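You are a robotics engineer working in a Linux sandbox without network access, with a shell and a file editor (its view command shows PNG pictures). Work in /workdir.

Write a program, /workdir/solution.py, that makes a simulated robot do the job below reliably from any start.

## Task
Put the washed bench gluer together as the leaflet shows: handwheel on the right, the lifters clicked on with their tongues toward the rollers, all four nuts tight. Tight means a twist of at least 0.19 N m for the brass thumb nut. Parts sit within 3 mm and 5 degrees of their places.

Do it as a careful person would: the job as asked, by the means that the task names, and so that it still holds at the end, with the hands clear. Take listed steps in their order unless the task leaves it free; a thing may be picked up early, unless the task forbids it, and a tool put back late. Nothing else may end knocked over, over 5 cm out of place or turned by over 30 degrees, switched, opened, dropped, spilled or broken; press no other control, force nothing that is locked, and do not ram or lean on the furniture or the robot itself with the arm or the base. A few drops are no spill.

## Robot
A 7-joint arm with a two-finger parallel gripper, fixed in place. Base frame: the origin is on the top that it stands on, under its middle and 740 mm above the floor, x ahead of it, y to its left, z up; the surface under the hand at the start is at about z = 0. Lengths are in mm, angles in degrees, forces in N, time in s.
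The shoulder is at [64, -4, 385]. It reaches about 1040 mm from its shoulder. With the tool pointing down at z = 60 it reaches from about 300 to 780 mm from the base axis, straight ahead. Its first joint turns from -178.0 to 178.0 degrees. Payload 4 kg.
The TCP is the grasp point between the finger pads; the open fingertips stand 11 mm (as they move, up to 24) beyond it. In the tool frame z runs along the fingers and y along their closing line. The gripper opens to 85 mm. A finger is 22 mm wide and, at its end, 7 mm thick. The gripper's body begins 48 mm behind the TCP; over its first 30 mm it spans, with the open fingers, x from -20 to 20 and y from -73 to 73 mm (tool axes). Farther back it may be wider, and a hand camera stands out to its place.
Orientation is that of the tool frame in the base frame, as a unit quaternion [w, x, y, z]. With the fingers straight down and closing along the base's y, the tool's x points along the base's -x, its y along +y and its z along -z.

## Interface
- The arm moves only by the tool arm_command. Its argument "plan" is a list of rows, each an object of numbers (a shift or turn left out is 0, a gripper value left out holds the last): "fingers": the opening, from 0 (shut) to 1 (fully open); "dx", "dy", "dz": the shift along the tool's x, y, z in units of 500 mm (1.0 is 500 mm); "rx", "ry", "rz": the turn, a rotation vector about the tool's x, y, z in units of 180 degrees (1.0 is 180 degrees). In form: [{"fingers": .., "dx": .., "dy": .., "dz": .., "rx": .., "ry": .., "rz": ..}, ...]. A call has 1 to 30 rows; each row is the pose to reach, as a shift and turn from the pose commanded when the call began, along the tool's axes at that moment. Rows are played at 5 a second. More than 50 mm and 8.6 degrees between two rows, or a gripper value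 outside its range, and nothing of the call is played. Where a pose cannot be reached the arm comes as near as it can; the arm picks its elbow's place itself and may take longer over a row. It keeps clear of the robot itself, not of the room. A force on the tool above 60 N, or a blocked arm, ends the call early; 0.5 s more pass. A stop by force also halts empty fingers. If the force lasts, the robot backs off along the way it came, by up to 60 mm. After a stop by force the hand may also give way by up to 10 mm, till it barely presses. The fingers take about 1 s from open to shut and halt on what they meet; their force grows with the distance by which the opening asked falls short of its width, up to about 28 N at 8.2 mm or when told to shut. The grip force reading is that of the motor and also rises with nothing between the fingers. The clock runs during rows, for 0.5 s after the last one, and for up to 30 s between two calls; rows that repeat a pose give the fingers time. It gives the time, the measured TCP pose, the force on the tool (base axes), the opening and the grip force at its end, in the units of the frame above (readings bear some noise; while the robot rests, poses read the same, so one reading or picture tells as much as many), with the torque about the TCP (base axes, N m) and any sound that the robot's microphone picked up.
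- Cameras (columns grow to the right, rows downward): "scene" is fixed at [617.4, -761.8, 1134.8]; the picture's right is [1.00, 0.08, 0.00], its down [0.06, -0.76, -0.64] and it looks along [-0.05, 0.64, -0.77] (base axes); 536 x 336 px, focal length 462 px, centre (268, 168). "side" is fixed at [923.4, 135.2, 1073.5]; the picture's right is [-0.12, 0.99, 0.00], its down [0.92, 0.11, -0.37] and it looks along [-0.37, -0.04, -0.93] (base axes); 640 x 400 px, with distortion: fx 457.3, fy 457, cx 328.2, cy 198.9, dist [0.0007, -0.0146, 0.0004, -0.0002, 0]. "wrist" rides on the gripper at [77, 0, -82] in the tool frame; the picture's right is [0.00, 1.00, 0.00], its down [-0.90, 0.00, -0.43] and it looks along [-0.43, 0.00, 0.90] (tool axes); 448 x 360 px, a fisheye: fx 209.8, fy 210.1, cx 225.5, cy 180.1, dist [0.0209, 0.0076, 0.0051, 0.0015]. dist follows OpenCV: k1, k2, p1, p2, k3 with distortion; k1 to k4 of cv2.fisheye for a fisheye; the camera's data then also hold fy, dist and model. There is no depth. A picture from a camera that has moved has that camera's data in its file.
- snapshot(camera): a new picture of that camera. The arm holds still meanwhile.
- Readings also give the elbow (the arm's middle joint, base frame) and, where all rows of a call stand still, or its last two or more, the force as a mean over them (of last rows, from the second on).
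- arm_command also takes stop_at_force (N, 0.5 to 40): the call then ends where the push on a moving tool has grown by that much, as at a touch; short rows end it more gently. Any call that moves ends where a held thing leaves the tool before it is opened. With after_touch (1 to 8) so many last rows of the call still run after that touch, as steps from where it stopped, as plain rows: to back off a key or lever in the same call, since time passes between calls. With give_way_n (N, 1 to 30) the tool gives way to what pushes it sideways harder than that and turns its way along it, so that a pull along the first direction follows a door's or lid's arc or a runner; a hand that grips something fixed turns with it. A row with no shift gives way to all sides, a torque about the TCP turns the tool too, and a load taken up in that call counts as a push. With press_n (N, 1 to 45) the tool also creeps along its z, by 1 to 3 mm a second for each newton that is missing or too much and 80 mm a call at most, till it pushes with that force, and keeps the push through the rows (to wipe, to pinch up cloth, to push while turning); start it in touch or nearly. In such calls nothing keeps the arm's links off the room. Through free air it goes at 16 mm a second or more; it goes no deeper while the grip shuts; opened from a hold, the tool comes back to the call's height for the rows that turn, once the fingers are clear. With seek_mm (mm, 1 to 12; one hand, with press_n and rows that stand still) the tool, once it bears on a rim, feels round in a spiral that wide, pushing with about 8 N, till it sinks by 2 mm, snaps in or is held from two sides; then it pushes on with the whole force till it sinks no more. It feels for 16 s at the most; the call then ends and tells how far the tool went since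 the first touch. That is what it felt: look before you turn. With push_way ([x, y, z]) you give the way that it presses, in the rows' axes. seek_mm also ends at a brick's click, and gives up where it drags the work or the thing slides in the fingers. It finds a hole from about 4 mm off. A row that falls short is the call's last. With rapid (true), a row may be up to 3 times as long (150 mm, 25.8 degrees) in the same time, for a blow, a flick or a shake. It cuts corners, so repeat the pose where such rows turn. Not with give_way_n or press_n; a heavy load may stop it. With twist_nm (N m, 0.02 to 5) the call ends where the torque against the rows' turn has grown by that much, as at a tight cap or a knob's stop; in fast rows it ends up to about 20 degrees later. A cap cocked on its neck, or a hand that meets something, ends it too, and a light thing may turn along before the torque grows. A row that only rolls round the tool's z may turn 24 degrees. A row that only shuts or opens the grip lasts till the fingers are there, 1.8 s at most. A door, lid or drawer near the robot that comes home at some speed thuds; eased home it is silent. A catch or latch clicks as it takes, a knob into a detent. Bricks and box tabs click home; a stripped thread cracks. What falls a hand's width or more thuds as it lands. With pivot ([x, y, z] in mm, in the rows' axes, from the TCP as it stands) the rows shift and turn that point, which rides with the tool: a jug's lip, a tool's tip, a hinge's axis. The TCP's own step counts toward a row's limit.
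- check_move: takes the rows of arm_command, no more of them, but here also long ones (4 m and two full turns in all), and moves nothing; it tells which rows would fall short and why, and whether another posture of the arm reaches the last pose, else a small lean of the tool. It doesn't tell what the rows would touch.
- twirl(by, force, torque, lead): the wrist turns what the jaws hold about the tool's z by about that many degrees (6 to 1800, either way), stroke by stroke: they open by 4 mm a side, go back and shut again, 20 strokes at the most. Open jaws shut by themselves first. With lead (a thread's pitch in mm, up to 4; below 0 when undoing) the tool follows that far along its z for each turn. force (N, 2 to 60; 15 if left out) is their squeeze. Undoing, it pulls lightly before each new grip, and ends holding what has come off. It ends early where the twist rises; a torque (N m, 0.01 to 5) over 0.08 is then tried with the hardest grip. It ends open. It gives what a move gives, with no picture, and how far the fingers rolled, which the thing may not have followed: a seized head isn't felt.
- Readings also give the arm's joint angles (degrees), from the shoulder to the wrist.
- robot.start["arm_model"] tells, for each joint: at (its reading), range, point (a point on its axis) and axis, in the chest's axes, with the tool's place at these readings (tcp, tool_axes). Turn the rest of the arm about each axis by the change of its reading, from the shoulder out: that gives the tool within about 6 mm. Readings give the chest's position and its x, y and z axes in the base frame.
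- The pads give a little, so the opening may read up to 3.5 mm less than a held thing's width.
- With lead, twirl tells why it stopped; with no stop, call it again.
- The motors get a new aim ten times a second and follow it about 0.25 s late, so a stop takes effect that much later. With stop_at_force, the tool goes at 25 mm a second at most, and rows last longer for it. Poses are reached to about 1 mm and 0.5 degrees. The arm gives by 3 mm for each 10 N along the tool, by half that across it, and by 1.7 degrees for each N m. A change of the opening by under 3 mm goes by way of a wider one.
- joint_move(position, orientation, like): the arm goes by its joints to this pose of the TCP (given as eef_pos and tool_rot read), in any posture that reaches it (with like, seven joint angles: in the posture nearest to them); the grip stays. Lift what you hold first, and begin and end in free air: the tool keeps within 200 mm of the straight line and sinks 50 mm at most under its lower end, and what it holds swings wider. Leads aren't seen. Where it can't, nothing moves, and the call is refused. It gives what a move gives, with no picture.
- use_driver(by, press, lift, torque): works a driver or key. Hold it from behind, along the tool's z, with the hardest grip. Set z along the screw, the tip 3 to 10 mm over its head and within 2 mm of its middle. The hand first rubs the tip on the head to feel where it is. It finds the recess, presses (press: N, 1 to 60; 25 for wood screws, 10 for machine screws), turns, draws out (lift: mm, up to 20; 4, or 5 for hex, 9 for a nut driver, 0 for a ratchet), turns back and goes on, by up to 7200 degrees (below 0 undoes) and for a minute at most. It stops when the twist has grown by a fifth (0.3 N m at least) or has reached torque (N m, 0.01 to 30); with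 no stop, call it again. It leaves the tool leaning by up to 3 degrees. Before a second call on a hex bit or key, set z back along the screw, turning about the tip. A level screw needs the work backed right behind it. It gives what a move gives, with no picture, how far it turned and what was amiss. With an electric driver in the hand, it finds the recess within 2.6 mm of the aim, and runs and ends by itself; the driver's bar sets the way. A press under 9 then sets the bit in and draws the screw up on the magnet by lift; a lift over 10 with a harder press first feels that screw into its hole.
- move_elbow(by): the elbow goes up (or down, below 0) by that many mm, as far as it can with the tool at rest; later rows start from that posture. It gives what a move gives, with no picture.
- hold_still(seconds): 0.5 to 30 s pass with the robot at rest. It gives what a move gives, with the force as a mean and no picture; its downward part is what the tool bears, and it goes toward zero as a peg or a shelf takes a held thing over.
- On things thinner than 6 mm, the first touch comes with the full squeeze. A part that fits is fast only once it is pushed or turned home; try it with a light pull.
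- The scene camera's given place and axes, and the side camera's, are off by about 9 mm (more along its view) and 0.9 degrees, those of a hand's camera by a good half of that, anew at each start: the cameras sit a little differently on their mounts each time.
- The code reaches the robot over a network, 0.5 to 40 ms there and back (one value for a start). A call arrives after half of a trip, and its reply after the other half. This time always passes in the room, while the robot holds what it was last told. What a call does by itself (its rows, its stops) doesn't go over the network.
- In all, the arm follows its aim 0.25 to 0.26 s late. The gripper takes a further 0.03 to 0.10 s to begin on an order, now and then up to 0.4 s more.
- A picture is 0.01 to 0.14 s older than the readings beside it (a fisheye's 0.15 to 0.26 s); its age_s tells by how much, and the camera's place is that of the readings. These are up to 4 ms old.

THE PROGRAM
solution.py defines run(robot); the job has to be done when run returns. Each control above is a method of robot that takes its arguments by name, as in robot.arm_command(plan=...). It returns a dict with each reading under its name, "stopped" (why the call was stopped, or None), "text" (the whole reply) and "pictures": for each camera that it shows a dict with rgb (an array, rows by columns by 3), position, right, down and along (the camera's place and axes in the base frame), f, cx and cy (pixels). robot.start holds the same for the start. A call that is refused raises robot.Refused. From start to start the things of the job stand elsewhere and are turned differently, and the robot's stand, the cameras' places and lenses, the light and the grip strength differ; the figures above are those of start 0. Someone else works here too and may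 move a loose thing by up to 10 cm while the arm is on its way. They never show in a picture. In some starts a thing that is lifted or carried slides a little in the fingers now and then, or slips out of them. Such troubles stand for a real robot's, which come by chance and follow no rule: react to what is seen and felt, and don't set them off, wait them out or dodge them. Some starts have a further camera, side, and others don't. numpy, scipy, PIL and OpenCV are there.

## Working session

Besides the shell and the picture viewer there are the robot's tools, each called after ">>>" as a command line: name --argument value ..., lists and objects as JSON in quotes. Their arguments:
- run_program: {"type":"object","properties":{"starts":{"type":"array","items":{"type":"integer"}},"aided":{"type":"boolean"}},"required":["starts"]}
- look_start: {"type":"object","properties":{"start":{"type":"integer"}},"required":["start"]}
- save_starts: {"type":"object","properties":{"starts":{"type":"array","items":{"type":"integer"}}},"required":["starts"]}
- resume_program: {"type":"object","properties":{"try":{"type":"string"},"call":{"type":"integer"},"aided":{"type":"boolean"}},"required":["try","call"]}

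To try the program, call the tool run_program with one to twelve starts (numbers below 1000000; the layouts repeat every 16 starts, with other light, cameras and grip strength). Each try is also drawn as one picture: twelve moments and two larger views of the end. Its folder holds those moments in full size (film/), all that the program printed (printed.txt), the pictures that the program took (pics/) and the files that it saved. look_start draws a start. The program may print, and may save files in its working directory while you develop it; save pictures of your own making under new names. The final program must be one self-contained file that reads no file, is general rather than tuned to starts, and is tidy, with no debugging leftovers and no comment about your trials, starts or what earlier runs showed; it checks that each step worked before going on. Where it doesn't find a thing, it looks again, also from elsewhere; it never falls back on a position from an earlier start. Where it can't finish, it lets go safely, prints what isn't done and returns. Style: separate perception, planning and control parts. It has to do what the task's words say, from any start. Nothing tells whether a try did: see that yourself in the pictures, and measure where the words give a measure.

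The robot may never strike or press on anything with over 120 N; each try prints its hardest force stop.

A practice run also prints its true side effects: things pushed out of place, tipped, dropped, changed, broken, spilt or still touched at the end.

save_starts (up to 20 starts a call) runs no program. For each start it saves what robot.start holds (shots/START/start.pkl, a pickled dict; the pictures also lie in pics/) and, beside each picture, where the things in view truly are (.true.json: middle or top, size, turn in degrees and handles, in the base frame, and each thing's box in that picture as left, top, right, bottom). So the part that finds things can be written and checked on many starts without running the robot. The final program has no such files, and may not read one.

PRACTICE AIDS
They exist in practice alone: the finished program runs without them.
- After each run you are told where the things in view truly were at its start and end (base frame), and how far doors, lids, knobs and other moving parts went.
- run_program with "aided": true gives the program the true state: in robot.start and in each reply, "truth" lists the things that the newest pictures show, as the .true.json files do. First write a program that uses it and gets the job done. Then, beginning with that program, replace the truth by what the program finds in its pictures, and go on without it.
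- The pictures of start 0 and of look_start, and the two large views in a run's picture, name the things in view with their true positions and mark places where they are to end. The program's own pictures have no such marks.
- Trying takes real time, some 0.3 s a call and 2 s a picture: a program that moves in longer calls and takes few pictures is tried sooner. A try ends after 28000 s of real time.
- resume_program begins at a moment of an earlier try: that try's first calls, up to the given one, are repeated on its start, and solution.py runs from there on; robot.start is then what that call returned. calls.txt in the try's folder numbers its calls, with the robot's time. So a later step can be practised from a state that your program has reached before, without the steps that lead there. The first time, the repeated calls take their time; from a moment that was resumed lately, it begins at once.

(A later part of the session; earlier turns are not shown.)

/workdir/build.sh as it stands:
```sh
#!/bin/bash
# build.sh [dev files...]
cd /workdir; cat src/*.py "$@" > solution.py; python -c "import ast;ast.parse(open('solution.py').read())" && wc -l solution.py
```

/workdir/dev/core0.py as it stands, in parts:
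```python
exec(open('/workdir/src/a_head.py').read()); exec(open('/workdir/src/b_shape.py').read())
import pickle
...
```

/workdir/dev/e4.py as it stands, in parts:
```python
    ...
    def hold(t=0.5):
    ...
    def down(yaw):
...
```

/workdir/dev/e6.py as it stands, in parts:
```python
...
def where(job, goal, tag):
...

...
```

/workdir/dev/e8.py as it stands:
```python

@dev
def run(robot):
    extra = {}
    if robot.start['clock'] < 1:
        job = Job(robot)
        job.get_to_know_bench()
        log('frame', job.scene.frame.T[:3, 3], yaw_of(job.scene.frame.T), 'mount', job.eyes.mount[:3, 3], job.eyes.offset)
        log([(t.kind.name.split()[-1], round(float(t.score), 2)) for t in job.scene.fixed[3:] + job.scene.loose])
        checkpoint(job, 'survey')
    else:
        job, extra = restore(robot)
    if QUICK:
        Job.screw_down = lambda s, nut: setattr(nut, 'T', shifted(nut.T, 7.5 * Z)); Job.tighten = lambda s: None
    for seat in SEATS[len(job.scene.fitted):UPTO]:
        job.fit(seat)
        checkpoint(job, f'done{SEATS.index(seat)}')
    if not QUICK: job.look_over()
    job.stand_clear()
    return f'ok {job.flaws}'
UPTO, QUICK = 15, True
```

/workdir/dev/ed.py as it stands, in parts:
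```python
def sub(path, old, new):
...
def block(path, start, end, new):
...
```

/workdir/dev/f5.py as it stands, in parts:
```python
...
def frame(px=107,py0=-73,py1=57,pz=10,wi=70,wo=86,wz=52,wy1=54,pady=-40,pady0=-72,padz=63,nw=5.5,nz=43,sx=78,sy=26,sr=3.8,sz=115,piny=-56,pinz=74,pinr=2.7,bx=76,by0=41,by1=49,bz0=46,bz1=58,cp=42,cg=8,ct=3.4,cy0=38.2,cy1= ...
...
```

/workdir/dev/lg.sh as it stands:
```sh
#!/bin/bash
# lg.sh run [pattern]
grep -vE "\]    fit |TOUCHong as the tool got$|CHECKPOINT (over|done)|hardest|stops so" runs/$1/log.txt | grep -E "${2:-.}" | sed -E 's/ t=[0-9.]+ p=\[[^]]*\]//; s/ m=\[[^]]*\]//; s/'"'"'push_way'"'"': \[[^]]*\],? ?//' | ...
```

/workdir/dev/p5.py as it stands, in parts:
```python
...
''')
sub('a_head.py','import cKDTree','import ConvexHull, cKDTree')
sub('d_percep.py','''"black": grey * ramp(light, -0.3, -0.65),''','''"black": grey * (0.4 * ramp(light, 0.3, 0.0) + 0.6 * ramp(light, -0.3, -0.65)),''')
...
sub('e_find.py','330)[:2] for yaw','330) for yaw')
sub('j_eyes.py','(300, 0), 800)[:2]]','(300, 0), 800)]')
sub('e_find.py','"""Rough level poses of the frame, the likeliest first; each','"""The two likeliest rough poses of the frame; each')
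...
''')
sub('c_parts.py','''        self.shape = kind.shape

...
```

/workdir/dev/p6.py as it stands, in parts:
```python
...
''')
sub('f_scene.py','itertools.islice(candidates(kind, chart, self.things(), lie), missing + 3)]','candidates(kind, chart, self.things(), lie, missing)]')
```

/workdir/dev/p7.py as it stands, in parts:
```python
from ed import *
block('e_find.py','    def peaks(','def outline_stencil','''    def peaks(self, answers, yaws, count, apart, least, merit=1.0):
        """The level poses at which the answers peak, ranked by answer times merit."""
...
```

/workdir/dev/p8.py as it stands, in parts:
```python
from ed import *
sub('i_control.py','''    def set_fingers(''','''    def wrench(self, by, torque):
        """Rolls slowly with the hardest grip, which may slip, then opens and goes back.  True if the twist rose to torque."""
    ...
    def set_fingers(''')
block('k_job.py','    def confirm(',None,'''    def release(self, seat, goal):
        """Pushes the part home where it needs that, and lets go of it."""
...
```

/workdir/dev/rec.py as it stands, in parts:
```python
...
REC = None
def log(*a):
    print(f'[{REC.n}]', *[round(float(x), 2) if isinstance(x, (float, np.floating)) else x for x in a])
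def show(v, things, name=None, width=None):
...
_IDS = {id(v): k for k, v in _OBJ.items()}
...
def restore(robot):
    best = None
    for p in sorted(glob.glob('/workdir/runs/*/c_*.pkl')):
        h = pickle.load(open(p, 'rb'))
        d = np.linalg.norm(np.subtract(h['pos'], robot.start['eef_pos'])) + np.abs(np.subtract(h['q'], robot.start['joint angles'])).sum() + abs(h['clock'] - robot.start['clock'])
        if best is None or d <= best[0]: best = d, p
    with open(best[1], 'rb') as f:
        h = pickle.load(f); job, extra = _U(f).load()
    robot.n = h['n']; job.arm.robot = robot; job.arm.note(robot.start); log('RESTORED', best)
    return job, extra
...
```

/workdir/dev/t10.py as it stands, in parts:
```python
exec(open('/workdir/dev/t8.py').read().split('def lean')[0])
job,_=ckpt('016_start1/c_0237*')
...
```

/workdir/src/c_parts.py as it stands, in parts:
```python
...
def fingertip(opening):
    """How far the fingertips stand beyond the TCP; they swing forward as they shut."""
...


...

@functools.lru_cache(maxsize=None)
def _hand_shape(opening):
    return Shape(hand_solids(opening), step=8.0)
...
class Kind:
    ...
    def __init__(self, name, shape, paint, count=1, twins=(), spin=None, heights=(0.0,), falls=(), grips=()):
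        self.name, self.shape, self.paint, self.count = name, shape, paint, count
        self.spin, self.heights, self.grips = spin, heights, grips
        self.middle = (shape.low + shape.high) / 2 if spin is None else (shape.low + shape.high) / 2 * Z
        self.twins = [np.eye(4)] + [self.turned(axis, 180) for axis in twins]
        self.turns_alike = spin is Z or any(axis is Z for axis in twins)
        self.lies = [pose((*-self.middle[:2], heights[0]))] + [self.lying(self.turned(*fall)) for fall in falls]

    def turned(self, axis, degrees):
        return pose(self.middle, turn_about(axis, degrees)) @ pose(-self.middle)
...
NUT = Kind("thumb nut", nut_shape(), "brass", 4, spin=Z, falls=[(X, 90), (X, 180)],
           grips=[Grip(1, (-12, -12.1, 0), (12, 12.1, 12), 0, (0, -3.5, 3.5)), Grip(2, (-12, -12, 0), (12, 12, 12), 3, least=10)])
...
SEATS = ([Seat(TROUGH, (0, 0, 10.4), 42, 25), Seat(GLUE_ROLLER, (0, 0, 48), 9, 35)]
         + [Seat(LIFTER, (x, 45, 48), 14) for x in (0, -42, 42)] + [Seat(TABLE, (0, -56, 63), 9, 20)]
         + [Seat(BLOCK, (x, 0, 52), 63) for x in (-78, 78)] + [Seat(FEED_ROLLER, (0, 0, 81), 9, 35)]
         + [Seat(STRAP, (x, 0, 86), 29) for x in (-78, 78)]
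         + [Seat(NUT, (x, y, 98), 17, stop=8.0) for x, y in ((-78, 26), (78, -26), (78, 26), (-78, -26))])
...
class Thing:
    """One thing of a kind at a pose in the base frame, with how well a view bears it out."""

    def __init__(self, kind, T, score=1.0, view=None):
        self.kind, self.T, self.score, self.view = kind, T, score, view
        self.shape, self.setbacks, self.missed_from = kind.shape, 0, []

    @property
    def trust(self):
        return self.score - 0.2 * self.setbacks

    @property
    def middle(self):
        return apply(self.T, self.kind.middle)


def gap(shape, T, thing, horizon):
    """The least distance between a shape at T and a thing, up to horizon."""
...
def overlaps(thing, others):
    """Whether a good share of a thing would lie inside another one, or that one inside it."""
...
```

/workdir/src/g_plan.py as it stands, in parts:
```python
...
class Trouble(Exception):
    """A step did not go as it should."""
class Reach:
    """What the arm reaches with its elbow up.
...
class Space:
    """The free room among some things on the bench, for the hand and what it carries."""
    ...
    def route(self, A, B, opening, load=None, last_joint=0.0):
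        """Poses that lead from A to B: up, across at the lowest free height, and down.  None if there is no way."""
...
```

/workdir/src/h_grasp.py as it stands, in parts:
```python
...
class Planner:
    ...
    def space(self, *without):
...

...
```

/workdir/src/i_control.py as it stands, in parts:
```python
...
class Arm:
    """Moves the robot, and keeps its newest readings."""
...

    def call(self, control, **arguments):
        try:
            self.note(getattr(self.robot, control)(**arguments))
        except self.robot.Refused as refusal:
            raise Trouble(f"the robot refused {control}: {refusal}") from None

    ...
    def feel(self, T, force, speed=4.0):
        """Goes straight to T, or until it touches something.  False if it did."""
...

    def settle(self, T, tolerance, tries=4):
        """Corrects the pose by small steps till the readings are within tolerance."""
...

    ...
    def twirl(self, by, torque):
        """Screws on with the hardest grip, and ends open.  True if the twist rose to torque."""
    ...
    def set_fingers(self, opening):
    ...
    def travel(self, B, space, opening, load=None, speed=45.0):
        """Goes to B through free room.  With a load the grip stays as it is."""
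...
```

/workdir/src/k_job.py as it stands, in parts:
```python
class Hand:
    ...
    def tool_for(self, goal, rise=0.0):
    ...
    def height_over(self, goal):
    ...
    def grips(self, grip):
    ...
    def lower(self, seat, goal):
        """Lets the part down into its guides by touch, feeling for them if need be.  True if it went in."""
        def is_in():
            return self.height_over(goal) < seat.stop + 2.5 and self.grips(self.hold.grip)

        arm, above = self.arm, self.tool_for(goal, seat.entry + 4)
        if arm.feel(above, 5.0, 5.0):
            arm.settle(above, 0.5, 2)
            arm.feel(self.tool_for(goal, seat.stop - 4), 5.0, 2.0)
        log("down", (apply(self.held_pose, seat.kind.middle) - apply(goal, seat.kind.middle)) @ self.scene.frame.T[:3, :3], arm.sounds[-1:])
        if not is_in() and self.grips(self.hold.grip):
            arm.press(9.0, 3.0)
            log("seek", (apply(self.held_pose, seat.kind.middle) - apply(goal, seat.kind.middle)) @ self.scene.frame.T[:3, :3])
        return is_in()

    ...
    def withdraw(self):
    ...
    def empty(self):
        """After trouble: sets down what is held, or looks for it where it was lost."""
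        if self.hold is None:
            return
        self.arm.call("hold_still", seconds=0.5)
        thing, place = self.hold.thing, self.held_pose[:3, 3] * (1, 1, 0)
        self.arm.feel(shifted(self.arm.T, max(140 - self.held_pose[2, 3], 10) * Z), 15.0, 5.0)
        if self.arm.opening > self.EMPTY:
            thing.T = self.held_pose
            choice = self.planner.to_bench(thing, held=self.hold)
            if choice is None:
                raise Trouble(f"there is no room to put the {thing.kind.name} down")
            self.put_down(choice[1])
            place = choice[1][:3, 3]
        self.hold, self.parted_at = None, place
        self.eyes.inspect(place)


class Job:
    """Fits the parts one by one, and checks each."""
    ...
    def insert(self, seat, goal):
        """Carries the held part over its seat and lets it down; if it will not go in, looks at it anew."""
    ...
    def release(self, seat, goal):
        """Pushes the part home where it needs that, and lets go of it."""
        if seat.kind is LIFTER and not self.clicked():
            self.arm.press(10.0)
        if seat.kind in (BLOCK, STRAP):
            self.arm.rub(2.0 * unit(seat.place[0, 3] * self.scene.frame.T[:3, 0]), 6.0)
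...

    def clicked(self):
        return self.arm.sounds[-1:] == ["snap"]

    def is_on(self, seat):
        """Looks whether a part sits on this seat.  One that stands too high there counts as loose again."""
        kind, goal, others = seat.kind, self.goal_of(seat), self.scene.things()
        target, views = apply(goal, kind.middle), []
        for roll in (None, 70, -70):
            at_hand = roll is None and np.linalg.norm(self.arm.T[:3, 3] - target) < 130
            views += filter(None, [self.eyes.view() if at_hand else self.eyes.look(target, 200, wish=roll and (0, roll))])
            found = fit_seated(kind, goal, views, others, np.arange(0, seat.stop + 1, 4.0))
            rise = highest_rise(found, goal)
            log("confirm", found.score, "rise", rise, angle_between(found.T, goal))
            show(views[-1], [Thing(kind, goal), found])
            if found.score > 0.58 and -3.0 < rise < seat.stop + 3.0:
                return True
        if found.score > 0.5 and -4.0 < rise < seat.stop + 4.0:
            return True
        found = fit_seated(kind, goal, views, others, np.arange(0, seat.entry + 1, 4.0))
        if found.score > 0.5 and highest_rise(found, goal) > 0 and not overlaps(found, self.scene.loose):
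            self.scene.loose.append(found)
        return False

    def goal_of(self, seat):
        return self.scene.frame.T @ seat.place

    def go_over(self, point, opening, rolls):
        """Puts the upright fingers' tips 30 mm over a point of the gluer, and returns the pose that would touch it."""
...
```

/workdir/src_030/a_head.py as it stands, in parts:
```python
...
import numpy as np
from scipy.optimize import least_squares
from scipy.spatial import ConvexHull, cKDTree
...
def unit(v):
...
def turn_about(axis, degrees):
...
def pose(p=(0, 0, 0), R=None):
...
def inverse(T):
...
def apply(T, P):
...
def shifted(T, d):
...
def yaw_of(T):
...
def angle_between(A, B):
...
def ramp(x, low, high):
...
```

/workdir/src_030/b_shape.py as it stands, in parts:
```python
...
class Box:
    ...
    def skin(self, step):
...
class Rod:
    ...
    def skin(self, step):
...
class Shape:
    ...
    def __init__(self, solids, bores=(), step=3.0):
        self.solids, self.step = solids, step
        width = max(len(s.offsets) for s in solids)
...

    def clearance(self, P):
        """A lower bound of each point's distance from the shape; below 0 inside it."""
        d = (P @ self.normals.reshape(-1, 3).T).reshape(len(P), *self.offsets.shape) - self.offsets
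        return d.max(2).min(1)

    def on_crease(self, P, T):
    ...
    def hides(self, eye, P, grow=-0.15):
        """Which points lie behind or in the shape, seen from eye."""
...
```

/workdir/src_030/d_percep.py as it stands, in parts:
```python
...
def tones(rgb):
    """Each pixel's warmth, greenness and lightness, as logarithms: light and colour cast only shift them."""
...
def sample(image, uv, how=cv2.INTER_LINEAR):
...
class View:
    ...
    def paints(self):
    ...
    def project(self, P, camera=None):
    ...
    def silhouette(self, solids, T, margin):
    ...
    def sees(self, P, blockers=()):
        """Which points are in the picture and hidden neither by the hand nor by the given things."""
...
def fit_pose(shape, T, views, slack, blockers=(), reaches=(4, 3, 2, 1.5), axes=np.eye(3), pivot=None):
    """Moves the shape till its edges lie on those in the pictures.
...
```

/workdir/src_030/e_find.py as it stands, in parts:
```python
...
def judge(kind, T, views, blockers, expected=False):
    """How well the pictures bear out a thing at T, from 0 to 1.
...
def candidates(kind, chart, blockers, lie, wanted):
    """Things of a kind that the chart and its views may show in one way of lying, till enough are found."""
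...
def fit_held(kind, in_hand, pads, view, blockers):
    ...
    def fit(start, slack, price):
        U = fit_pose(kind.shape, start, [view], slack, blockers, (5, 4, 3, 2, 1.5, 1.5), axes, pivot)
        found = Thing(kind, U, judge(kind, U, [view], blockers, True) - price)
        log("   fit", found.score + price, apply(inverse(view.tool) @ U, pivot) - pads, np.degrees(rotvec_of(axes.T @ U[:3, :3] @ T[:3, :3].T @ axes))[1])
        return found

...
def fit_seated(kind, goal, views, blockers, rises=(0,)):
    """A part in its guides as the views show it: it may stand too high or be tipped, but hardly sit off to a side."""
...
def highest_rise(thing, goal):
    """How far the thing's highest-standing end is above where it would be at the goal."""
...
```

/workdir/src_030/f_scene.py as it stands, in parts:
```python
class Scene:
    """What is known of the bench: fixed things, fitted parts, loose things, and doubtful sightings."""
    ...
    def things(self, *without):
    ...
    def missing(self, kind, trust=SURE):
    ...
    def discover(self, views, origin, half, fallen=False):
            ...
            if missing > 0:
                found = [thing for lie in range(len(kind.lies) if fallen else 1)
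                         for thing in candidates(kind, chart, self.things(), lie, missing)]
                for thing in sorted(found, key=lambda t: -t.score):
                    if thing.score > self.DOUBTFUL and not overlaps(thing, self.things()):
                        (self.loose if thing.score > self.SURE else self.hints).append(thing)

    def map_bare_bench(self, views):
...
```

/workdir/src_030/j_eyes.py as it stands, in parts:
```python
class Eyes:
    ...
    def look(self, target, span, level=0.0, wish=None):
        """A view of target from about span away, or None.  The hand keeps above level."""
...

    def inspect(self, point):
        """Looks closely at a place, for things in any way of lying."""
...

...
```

```bash
cd /workdir; cat > src/e_search.py <<'EOF'


def changes(before, after, place):
    """How much each pixel of a view differs from an earlier view from nearly the same spot; shade counts less."""
    marks = place + 50.0 * np.array(list(itertools.product((-1, 1), repeat=3)))
    warp = np.linalg.lstsq(np.c_[after.project(marks), np.ones(8)], before.project(marks), rcond=None)[0].T
    aligned = cv2.warpAffine(before.rgb, warp, after.clear.shape[::-1], flags=cv2.INTER_LINEAR | cv2.WARP_INVERSE_MAP)
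    old, new = (tones(cv2.GaussianBlur(rgb, (0, 0), 0.8)) for rgb in (aligned, after.rgb))
    new -= np.median((new - old)[after.clear > 0], 0)
    near = np.ones((3, 3), np.uint8)
    more, less = (new - cv2.dilate(old, near)) / (0.12, 0.08, 0.2), (cv2.erode(old, near) - new) / (0.12, 0.08, 0.4)
    return ramp(np.maximum(more, less).max(2), 0.3, 0.9)


def paint_votes(kind, view, known, changed=None):
    """How much each pixel speaks for (up to 0.6) or against (down to -0.4) a thing not yet known being seen there."""
    paint = view.paints[kind.paint] / 255
    if changed is not None:
        return (changed * (0.25 + 0.75 * paint) - 0.4).astype(np.float32)
    greys = {"grey", "steel", "white", "black", "paper"}
    alike = greys if kind.paint in greys else {kind.paint}
    explained = sum(view.silhouette([s for s in t.shape.solids if s.paint in alike], t.T, 1) for t in known) > 0
    return np.where(explained & (paint > 0.4), 0.15 * (paint - 0.4), paint - 0.4).astype(np.float32)


class Volume:
    """A block of space in cells: each one's distance from the known things, and each view's vote on it."""

    def __init__(self, views, votes, low, high, cell, known):
        self.views, self.low, self.cell = views, np.asarray(low, float), cell
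        self.points = np.stack(np.meshgrid(*[np.arange(a, b + cell, cell) for a, b in zip(low, high)], indexing="ij"), -1)
        self.size = self.points.shape[:3]
        chunks = np.array_split(self.points.reshape(-1, 3), self.points.size // 12000 + 1)
        self.free = np.concatenate([np.min([P[:, 2]] + [t.shape.clearance(apply(inverse(t.T), P)) for t in known], 0)
                                    for P in chunks])
        self.votes = np.vstack([np.transpose([v.sees(P, known) * sample(m, v.project(P)) for v, m in zip(views, votes)])
                                for P in chunks]).astype(np.float32)

    def best_place(self, size):
        """The middle of the cube of this size with the most votes, and their mean."""
        total = (self.votes.sum(1) * (self.free > 0)).reshape(self.size)
        total = gaussian_filter(total, 0.25 * size / self.cell, mode="constant")
        return self.points[np.unravel_index(total.argmax(), self.size)], total.max()

    def merit(self, P, N, R, middles):
        """How well surface points with normals, turned by each R about each middle, fit the votes and rest on something."""
        W = P @ R.transpose(0, 2, 1) + middles[:, None]
        cells = np.rint((W - self.low) / self.cell).astype(np.int32)
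        index = np.ravel_multi_index(np.moveaxis(cells, -1, 0), self.size, mode="clip")
        outside = ((cells < 0) | (cells >= self.size)).any(2)
        toward = unit(np.array([v.eye for v in self.views]) - middles[:, None]) @ R
        facing = np.maximum(N @ toward.transpose(0, 2, 1), 0)
        free = self.free[index]
        return (4 * (facing * self.votes[index]).mean((1, 2)) - outside.mean(1)
                - 2 * ramp(-free, 0.5 * self.cell, 2 * self.cell).mean(1) - 0.2 * ramp(free.min(1), self.cell, 4 * self.cell))


def likely_poses(kind, volume, place, count):
    """Unlike poses near a place that suit a volume's votes, found by climbing from many random ones."""
    rng, shape = np.random.default_rng(0), kind.shape
    pick = rng.permutation(np.flatnonzero(shape.paint == kind.paint))[:110]
    P, N = shape.skin[pick] - kind.middle, shape.skin_normals[pick]
    extent = np.linalg.norm(P, axis=1).max()
    R = Rotation.from_quat(rng.normal(size=(2400, 4))).as_matrix()
    middles = place + rng.normal(size=(2400, 3)) * 0.25 * extent
    merits = volume.merit(P, N, R, middles)
    for step, keep in ((0.25, 1200), (0.17, 600), (0.11, 300), (0.07, 300), (0.04, 300)):
        for _ in range(8):
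            turned = Rotation.from_rotvec(step * rng.normal(size=middles.shape)).as_matrix() @ R
            moved = middles + 0.5 * step * extent * rng.normal(size=middles.shape)
            tried = volume.merit(P, N, turned, moved)
            better = tried > merits
            R[better], middles[better], merits[better] = turned[better], moved[better], tried[better]
        best = np.argsort(-merits)[:keep]
        R, middles, merits = R[best], middles[best], merits[best]
    poses = []
    for T in (pose(middle, turned) @ pose(-kind.middle) for middle, turned in zip(middles, R)):
        if len(poses) < count and not any(alike_poses(kind, T, other) for other in poses):
            poses.append(T)
    return poses


def alike_poses(kind, A, B):
    """Whether two poses put a thing in nearly the same room."""
    marks = kind.shape.corners if kind.spin is None else np.outer((-12, 12), kind.spin) + kind.middle
    return any(np.linalg.norm(apply(A @ twin, marks) - apply(B, marks), axis=1).max() < 5.0 for twin in kind.twins)


def fit_anyhow(kind, place, views, votes, known):
    """The thing near a place that fits the views best, however it may lie on or against the known things."""
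    half = np.linalg.norm(kind.shape.high - kind.shape.low) * 0.6 + 12
    low, high = place - half, place + half
    low[2], high[2] = max(low[2], -6), min(high[2], 170)
    near = [t for t in known if t.shape.clearance(apply(inverse(t.T), [place]))[0] < half + 80]
    volume = Volume(views, votes, low, high, max(half / 24, 2.0), near)

    def fit(T, reaches):
        T = fit_pose(kind.shape, T, views, (5, 5, 5, 12, 12, 12), near, reaches, pivot=kind.middle)
        room = min([apply(T, kind.shape.corners)[:, 2].min()] + [gap(kind.shape, T, t, 10.0) for t in near])
        return Thing(kind, T, judge(kind, T, views, near, True) * ramp(room, -7, -2) * ramp(room, 12, 4))

    tries = sorted((fit(T, (5, 4, 3, 2)) for T in likely_poses(kind, volume, place, 30)), key=lambda t: -t.score)
    return max((fit(t.T, (4, 3, 2.5, 2, 1.5, 1.5)) for t in tries[:6]), key=lambda t: t.score)
EOF
cat > /tmp/p.py <<'EOF'
import sys; sys.path.insert(0,'/workdir/dev')
from ed import *
sub('a_head.py','from scipy.optimize','from scipy.ndimage import gaussian_filter\nfrom scipy.optimize')
sub('b_shape.py','self.solids, self.step = solids, step','self.solids, self.bores, self.step = solids, bores, step')
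sub('b_shape.py','''        return d.max(2).min(1)
''','''        return np.max([d.max(2).min(1)] + [r - np.hypot(P[:, 0] - x, P[:, 1] - y) for x, y, _, r in self.bores], 0)
''')
sub('b_shape.py','''        d = (P @ self.normals''','''        P = np.asarray(P, float)
        d = (P @ self.normals''')
sub('f_scene.py','''                found = [thing for lie in range(len(kind.lies) if fallen else 1)
                         for thing in candidates(kind, chart, self.things(), lie, missing)]
                for thing in sorted(found, key=lambda t: -t.score):
                    if thing.score > self.DOUBTFUL and not overlaps(thing, self.things()):
                        (self.loose if thing.score > self.SURE else self.hints).append(thing)
''','''                found = [thing for lie in range(kind.distinct_lies if fallen else 1)
                         for thing in candidates(kind, chart, self.things(), lie, missing)]
                for thing in sorted(found, key=lambda t: -t.score * detail(t) ** 0.3):
                    if thing.score > self.DOUBTFUL and not overlaps(thing, self.things()):
                        self.add(thing)

    def add(self, thing):
        """Notes a sighting: as a loose thing, or as a hint if it is doubtful or all of its kind are certain already."""
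        wanted = thing.score > self.SURE and (thing.score > self.CERTAIN or self.missing(thing.kind, self.CERTAIN) > 0)
        (self.loose if wanted else self.hints).append(thing)
''')
sub('e_find.py','''@functools.lru_cache(maxsize=None)
def stencil_for''','''def detail(thing):
    """How many edge points a thing shows from above: of two fits that are borne out alike, the richer is the truer."""
    eye = apply(inverse(thing.T), thing.middle + (60, 40, 250))
    return np.sum(~thing.shape.hides(eye, thing.shape.points))


@functools.lru_cache(maxsize=None)
def stencil_for''')
sub('c_parts.py','''for fall in falls]
''','''for fall in falls]
        self.distinct_lies = len(self.lies) - (spin is Z)  # a disc looks the same upside down
''')
sub('e_find.py','''        found = Thing(kind, U, judge(kind, U, [view], blockers, True) - price)
''','''        deeper = ramp((pads - apply(inverse(view.tool) @ U, pivot))[2], 1.5, 4.0)
        found = Thing(kind, U, judge(kind, U, [view], blockers, True) - price - 0.12 * deeper)
''')
block('k_job.py','        def is_in():','        arm, above =','''        def is_in(within):
            return self.grips(self.hold.grip) and (self.height_over(goal) < seat.stop + within or self.arm.clicked)

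''')
sub('k_job.py','if not is_in() and self.grips','if not is_in(2.5) and self.grips')
sub('k_job.py','return is_in()','return is_in(4.8)')
block('k_job.py','    def clicked(self):','    def is_on(','')
s=open('/workdir/src/k_job.py').read().replace('not self.clicked()','not self.arm.clicked'); open('/workdir/src/k_job.py','w').write(s)
sub('i_control.py','''    def call(self, control''','''    @property
    def clicked(self):
        return self.sounds[-1:] == ["snap"]

    def call(self, control''')
block('k_job.py','    def is_on(self','    def goal_of(','''    def is_on(self, seat):
        """Looks whether a part sits on this seat.  One that sits wrongly there counts as loose again.

        A nut that sinks past the thread's start without being turned is upside down.
        """
        kind, goal, others = seat.kind, self.goal_of(seat), self.scene.things()
        target, views = apply(goal, kind.middle), []
        for roll, least, play in ((None, 0.58, 3.0), (70, 0.58, 3.0), (-70, 0.5, 4.0)):
            at_hand = roll is None and np.linalg.norm(self.arm.T[:3, 3] - target) < 130
            views += filter(None, [self.eyes.view() if at_hand else self.eyes.look(target, 200, wish=roll and (0, roll))])
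            found = fit_seated(kind, goal, views, others, np.arange(0, seat.stop + 1, 4.0))
            log("confirm", found.score, "rise", highest_rise(found, goal), angle_between(found.T, goal))
            show(views[-1], [Thing(kind, goal), found])
            if found.score > least and abs(highest_rise(found, goal) - seat.stop) < play:
                return True
        found = fit_seated(kind, goal, views, others, np.arange(0, seat.entry + 1, 4.0))
        if kind is NUT and highest_rise(found, goal) < seat.stop:
            found.T = found.T @ kind.turned(X, 180)
        if found.score > 0.55 and highest_rise(Thing(kind, found.T), goal) > 0 and not overlaps(found, self.scene.loose):
            self.scene.loose.append(found)
        return False

''')
sub('k_job.py','highest_rise(Thing(kind, found.T), goal)','highest_rise(found, goal)')
sub('j_eyes.py','''    def inspect(self, point):''','''    def look_again(self, before):
        """A new view from where an earlier one was taken, or None."""
        with contextlib.suppress(Trouble):
            self.arm.travel(before.tool, Space(self.arm.reach, self.scene.things(), 0.0), Arm.FULL_OPENING)
            self.arm.settle(before.tool, 0.6)
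            return self.view()
        return None

    def search(self, kind, point):
        """Looks for a thing that has fallen onto the gluer, or lies askew near a point."""
        known, middle = self.scene.things(), apply(self.scene.frame.T, 50 * Z)
        pairs = [(before, after) for before in self.overviews[::-1] for after in [self.look_again(before)] if after]
        views = [after for _, after in pairs]
        votes = [paint_votes(kind, after, known, changes(before, after, middle)) for before, after in pairs]
        place, support = Volume(views, votes, middle - (170, 170, 47), middle + (170, 170, 80), 6.0, known).best_place(20.0)
        log("search", kind.name, apply(inverse(self.scene.frame.T), place), support)
        for roll in (0, 110, -110):
            for view in filter(None, [self.look(place, 160, wish=(0, roll))]):
                views.append(view)
                votes.append(paint_votes(kind, view, known))
        dump(kind=kind, pairs=pairs, views=views, known=known, place=place, frame=self.scene.frame)
        found = fit_anyhow(kind, place, views, votes, known)
        log("found", found.score, found.middle, found.T[2, :3])
        for view in views[2:]: show(view, [found], f"f{views.index(view)}")  # dev
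        self.scene.add(found)

    def find_lost(self, kind, point):
        """Looks for a thing that was lost over a point."""
        self.inspect(point)
        if self.scene.missing(kind, Scene.CERTAIN) > 0:
            self.search(kind, point)

    def inspect(self, point):''')
sub('k_job.py','''        self.hold, self.parted_at = None, place
        self.eyes.inspect(place)''','''        self.hold, self.parted_at = None, place
        self.eyes.find_lost(thing.kind, place)''')
EOF
python /tmp/p.py; cat >> dev/rec.py <<'EOF'
class _PV(pickle.Pickler):
    def persistent_id(s, o): return 'none' if isinstance(o, Rec) else _IDS.get(id(o))
def dump(**kw):
    for v in [x for x in kw.get('views', [])] + [x for p in kw.get('pairs', []) for x in p]: v.__dict__.pop('slopes', None)
    import copy
    for k in ('known',): kw[k] = [copy.copy(t) for t in kw[k]]
    kw['frame'] = copy.copy(kw['frame'])
    for t in kw['known'] + [kw['frame']]: t.view = None
    with open(f'd_{REC.n:04d}.pkl', 'wb') as f: _PV(f).dump(kw)
def drop_test(seats, seed=0, stop=True):
    """Practice: lets go of the part once per listed seat somewhere over the frame."""
    rng = np.random.default_rng(seed); left = set(seats); insert = Job.insert
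    def patched(job, seat, goal):
        i = SEATS.index(seat)
        if i in left:
            left.discard(i); hand, arm = job.hand, job.arm
            path = job.planner.space().route(arm.T, hand.tool_for(goal, seat.entry + 25), hand.hold.grip.width, hand.hold.load, arm.reply['joint angles'][6])
            at = lambda T: apply(inverse(job.scene.frame.T) @ T @ hand.hold.in_hand, seat.kind.middle)
            over = [T for T in path if abs(at(T)[0]) < 100 and -75 < at(T)[1] < 62] or path[-1:]
            T = shifted(over[rng.integers(len(over))], np.r_[rng.normal(size=2) * 4, 2])
            arm.travel(T, job.planner.space(), hand.hold.grip.width, hand.hold.load, 30.0)
            log('DROP', seat.kind.name, at(arm.T)); arm.set_fingers(min(hand.hold.grip.width + 16, 85)); arm.set_fingers(0)
            raise Trouble('dropped for practice')
        return insert(job, seat, goal)
    Job.insert = patched
EOF
sed -i "s/    job, extra = _U(f).load()/XX/" /dev/null; python - <<'EOF'
s=open('/workdir/dev/e8.py').read()
s=s.replace("    if QUICK:","    for t in job.scene.things(): t.__dict__.setdefault('missed_from', [])\n    job.eyes.overviews = []\n    s = int(os.getcwd().split('start')[-1].split('_')[0]); drop_test(DROPS(s), s + SEED)\n    if QUICK:")
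s+="DROPS, SEED = (lambda s: ()), 0\n"
open('/workdir/dev/e8.py','w').write(s)
EOF
cat > dev/e9.py <<'EOF'

@dev
def run(robot):
    job, extra = restore(robot)
    for t in job.scene.things(): t.__dict__.setdefault('missed_from', [])
    job.eyes.overviews = []; job.hand.doubts = 0
    nut = job.scene.fitted.pop(); seat = SEATS[13]; job.todo.insert(0, seat); nut.T = job.goal_of(seat)
    job.go_over(nut.T[:3, 3] + 2.5 * Z, 36, range(0, 360, 15))
    tool = pose(nut.T[:3, 3] + (2.5 + fingertip(24.2)) * Z, turn_about(Z, yaw_of(job.arm.T)) @ Reach.DOWN)
    job.arm.feel(tool, 5.0, 3.0); log('twirl', job.arm.twirl(500, 0.13)); job.hand.withdraw(); job.arm.set_fingers(85)
    log(job.is_on(seat), [(t.kind.name, t.middle, t.T[2, 2]) for t in job.scene.loose])
    job.fit(seat)
EOF
./build.sh dev/rec.py dev/e9.py; ls runs/030_start7/c_*done13*
```

```text
2305 solution.py
runs/030_start7/c_0846_done13.pkl
sed: couldn't edit /dev/null: not a regular file
```

>>> resume_program --try "030_start7" --call 844

```text
start 7: the program ran to its end; ended at 1739 s after 149 calls; force stops 0; side effects: none; picture: runs/031_start7/film.png
truly, at the start (base frame, mm): glue trough middle [491.0, -48.0, 14.0], turned -10.0 degrees; brass glue roller middle [312.0, -7.0, 25.0], turned -22.0 degrees; rubber feed roller middle [243.0, 15.0, 24.0], turned -22.0 degrees; blue bearing block middle [575.0, 64.0, 17.0], turned -138.0 degrees; black top strap middle [688.0, 94.0, 6.0], turned 120.0 degrees; blue bearing block middle [781.0, 470.0, 17.0], turned 40.0 degrees; black top strap middle [604.0, 307.0, 6.0], turned 6.0 degrees; feed table middle [544.0, 406.0, 22.0], turned 47.0 degrees; brass thumb nut middle [705.0, 267.0, 6.0], turned 140.0 degrees; brass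 thumb nut middle [713.0, 335.0, 6.0], turned 24.0 degrees; brass thumb nut middle [766.0, 314.0, 6.0], turned 67.0 degrees; brass thumb nut middle [849.0, 298.0, 6.0], turned 71.0 degrees; white sheet lifter middle [585.0, -10.0, 12.0], turned -123.0 degrees; white sheet lifter middle [586.0, 134.0, 12.0], turned 151.0 degrees; white sheet lifter middle [644.0, 249.0, 12.0], turned 145.0 degrees; leaflet middle [247.0, 366.0, 133.0], turned 51.0 degrees
truly, at the end (base frame, mm): glue trough middle [491.0, 195.0, 24.0], turned 45.0 degrees; brass glue roller middle [496.0, 199.0, 48.0], turned -45.0 degrees; rubber feed roller middle [491.0, 195.0, 81.0], turned 135.0 degrees; blue bearing block middle [436.0, 140.0, 69.0], turned -135.0 degrees; black top strap middle [546.0, 250.0, 92.0], turned -136.0 degrees; blue bearing block middle [547.0, 250.0, 69.0], turned 44.0 degrees; black top strap middle [436.0, 140.0, 92.0], turned 45.0 degrees; feed table middle [523.0, 163.0, 73.0], turned 45.0 degrees; brass thumb nut middle [418.0, 158.0, 111.0], turned -85.0 degrees; brass thumb nut middle [565.0, 231.0, 111.0], turned 166.0 degrees; brass thumb nut middle [528.0, 268.0, 104.0], turned -29.0 degrees; brass thumb nut middle [849.0, 298.0, 6.0], turned 71.0 degrees; white sheet lifter middle [497.0, 249.0, 60.0], turned 45.0 degrees; white sheet lifter middle [467.0, 219.0, 60.0], turned 45.0 degrees; white sheet lifter middle [437.0, 189.0, 60.0], turned 45.0 degrees; feed table rest middle [545.0, 405.0, 6.0], turned 47.0 degrees
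ok real 492 calls 995
```

```bash
cd /workdir; ls runs | tail -3; dev/lg.sh 031_start7 '.' 200 | grep -vE "^\[[0-9]+\] elbow" | cut -c1-200 | head -70
```

```text
030_start7
030_start9
031_start7
[846] RESTORED (np.float64(42.80288121523037), '/workdir/runs/030_start7/c_0846_done13.pkl')
   [850] twirl 0 {'by': 500.0, 'force': 60, 'torque': 0.13, 'lead': 1.25} f=[0.7, 1.1, -0.4] w=37.7 q7=-105 fingers rolled: 500.0 | strokes: 4
[850] twirl False
[855] confirm 0.68 rise 0.82 0.81
[862] confirm 0.75 rise 0.74 0.83
[867] confirm 0.79 rise 0.61 0.54
[867] False [('roller rest', array([277.19,   1.48,  13.75]), np.float64(0.9999982471538058)), ('thumb nut', array([848.64, 298.49,   5.93]), np.float64(0.999999972354322)), ('feed table rest', array(
[881] hover thumb nut [527.44 267.96 104.43] moved 0.26 0.07 score 0.75
[885] grip 24.4 24.2 off [0.03 0.17 0.25] force 22.1
[888] held 0.92 w 24.4 force [0.5 0.  0. ]
[893] put down at 0.53 [ 0.9 -0.5 -0.5] eased 8.38 [1. 0. 0.]
[903] hover thumb nut [ 420.2  -132.63   12.09] moved 4.04 0.89 score 0.68
[909] grip 24.9 24.2 off [-0.28  0.91  0.28] force 22.7
[912] held 0.83 w 24.9 force [-0.2 -0.2  0.1]
[918] put down at 0.52 [0.1 0.5 0.2] eased 35.0 [0. 0. 1.]
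[926] hover thumb nut [416.28 312.99   5.96] moved 1.92 0.01 score 0.87
[930] grip 24.8 24.2 off [0.19 0.25 0.77] force 22.9
[933] held 0.74 w 24.8 force [ 1.  -0.6 -0.8]
[938] held 0.7 w 24.8 force [-0.9 -0.3 -0.3]
[943] down [-0.84  0.12  7.66] []
[949] confirm 0.85 rise 7.87 0.97
[953] nut 0.85 7.46 False [313.1, 170.7, 678.5]
   [955] twirl 0 {'by': 1800.0, 'force': 60, 'torque': 0.13, 'lead': 1.25} f=[-0.1, -0.6, 0.0] w=38.1 q7=-162 fingers rolled: 930.0 | strokes: 6
[957] nut 0.87 4.07 False [270.0, 276.2, 621.9]
   [960] twirl 0 {'by': 1370.7599915329006, 'force': 60, 'torque': 0.13, 'lead': 1.25} f=[-0.4, 0.0, -0.2] w=38.1 q7=-162 fingers rolled: 720.0 | strokes: 5
[962] nut 0.92 1.98 False [272.3, 275.7, 619.9]
   [963] twirl 0 {'by': 769.1229449216098, 'force': 60, 'torque': 0.13, 'lead': 1.25} f=[0.1, 0.0, 0.5] w=38.5 q7=-102 fingers rolled: 502.0 | strokes: 5 | stopped: the twist at the wrist rose to the 
[965] nut 0.84 0.03 True [301.0, 225.1, 648.7]
[967] CHECKPOINT snug14
   [991] arm_comm 30 {'twist_nm': 0.22} f=[0.1, 0.0, 0.2] w=24.5 q7=-89 stopped in row 12: the torque grew by the amount asked; the commanded pose is now the measured one
```

```bash
cd /workdir; python - <<'EOF'
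s=open('dev/rec.py').read()
s=s.replace("def log(*a):\n","TROUBLES = [0, 99]\ndef log(*a):\n    if a[0] == 'CHECKPOINT' and a[1].startswith('done'): TROUBLES[0] = 0\n    TROUBLES[0] += a[0] == 'TROUBLE'\n    if TROUBLES[0] > TROUBLES[1]: raise RuntimeError(f'gave up: {a}')\n")
open('dev/rec.py','w').write(s)
s=open('dev/e8.py').read()
s=s[:s.index('DROPS, SEED =')]+"DROPS, SEED = (lambda s: range({16: 0, 17: 2, 18: 5, 19: 8, 20: 11, 21: 1}[s], 15)), 0\nTROUBLES[1] = 2\n"
open('dev/e8.py','w').write(s)
EOF
./build.sh dev/rec.py dev/e8.py; tail -5 solution.py
```

```text
2323 solution.py
    job.stand_clear()
    return f'ok {job.flaws}'
UPTO, QUICK = 15, True
DROPS, SEED = (lambda s: range({16: 0, 17: 2, 18: 5, 19: 8, 20: 11, 21: 1}[s], 15)), 0
TROUBLES[1] = 2
```

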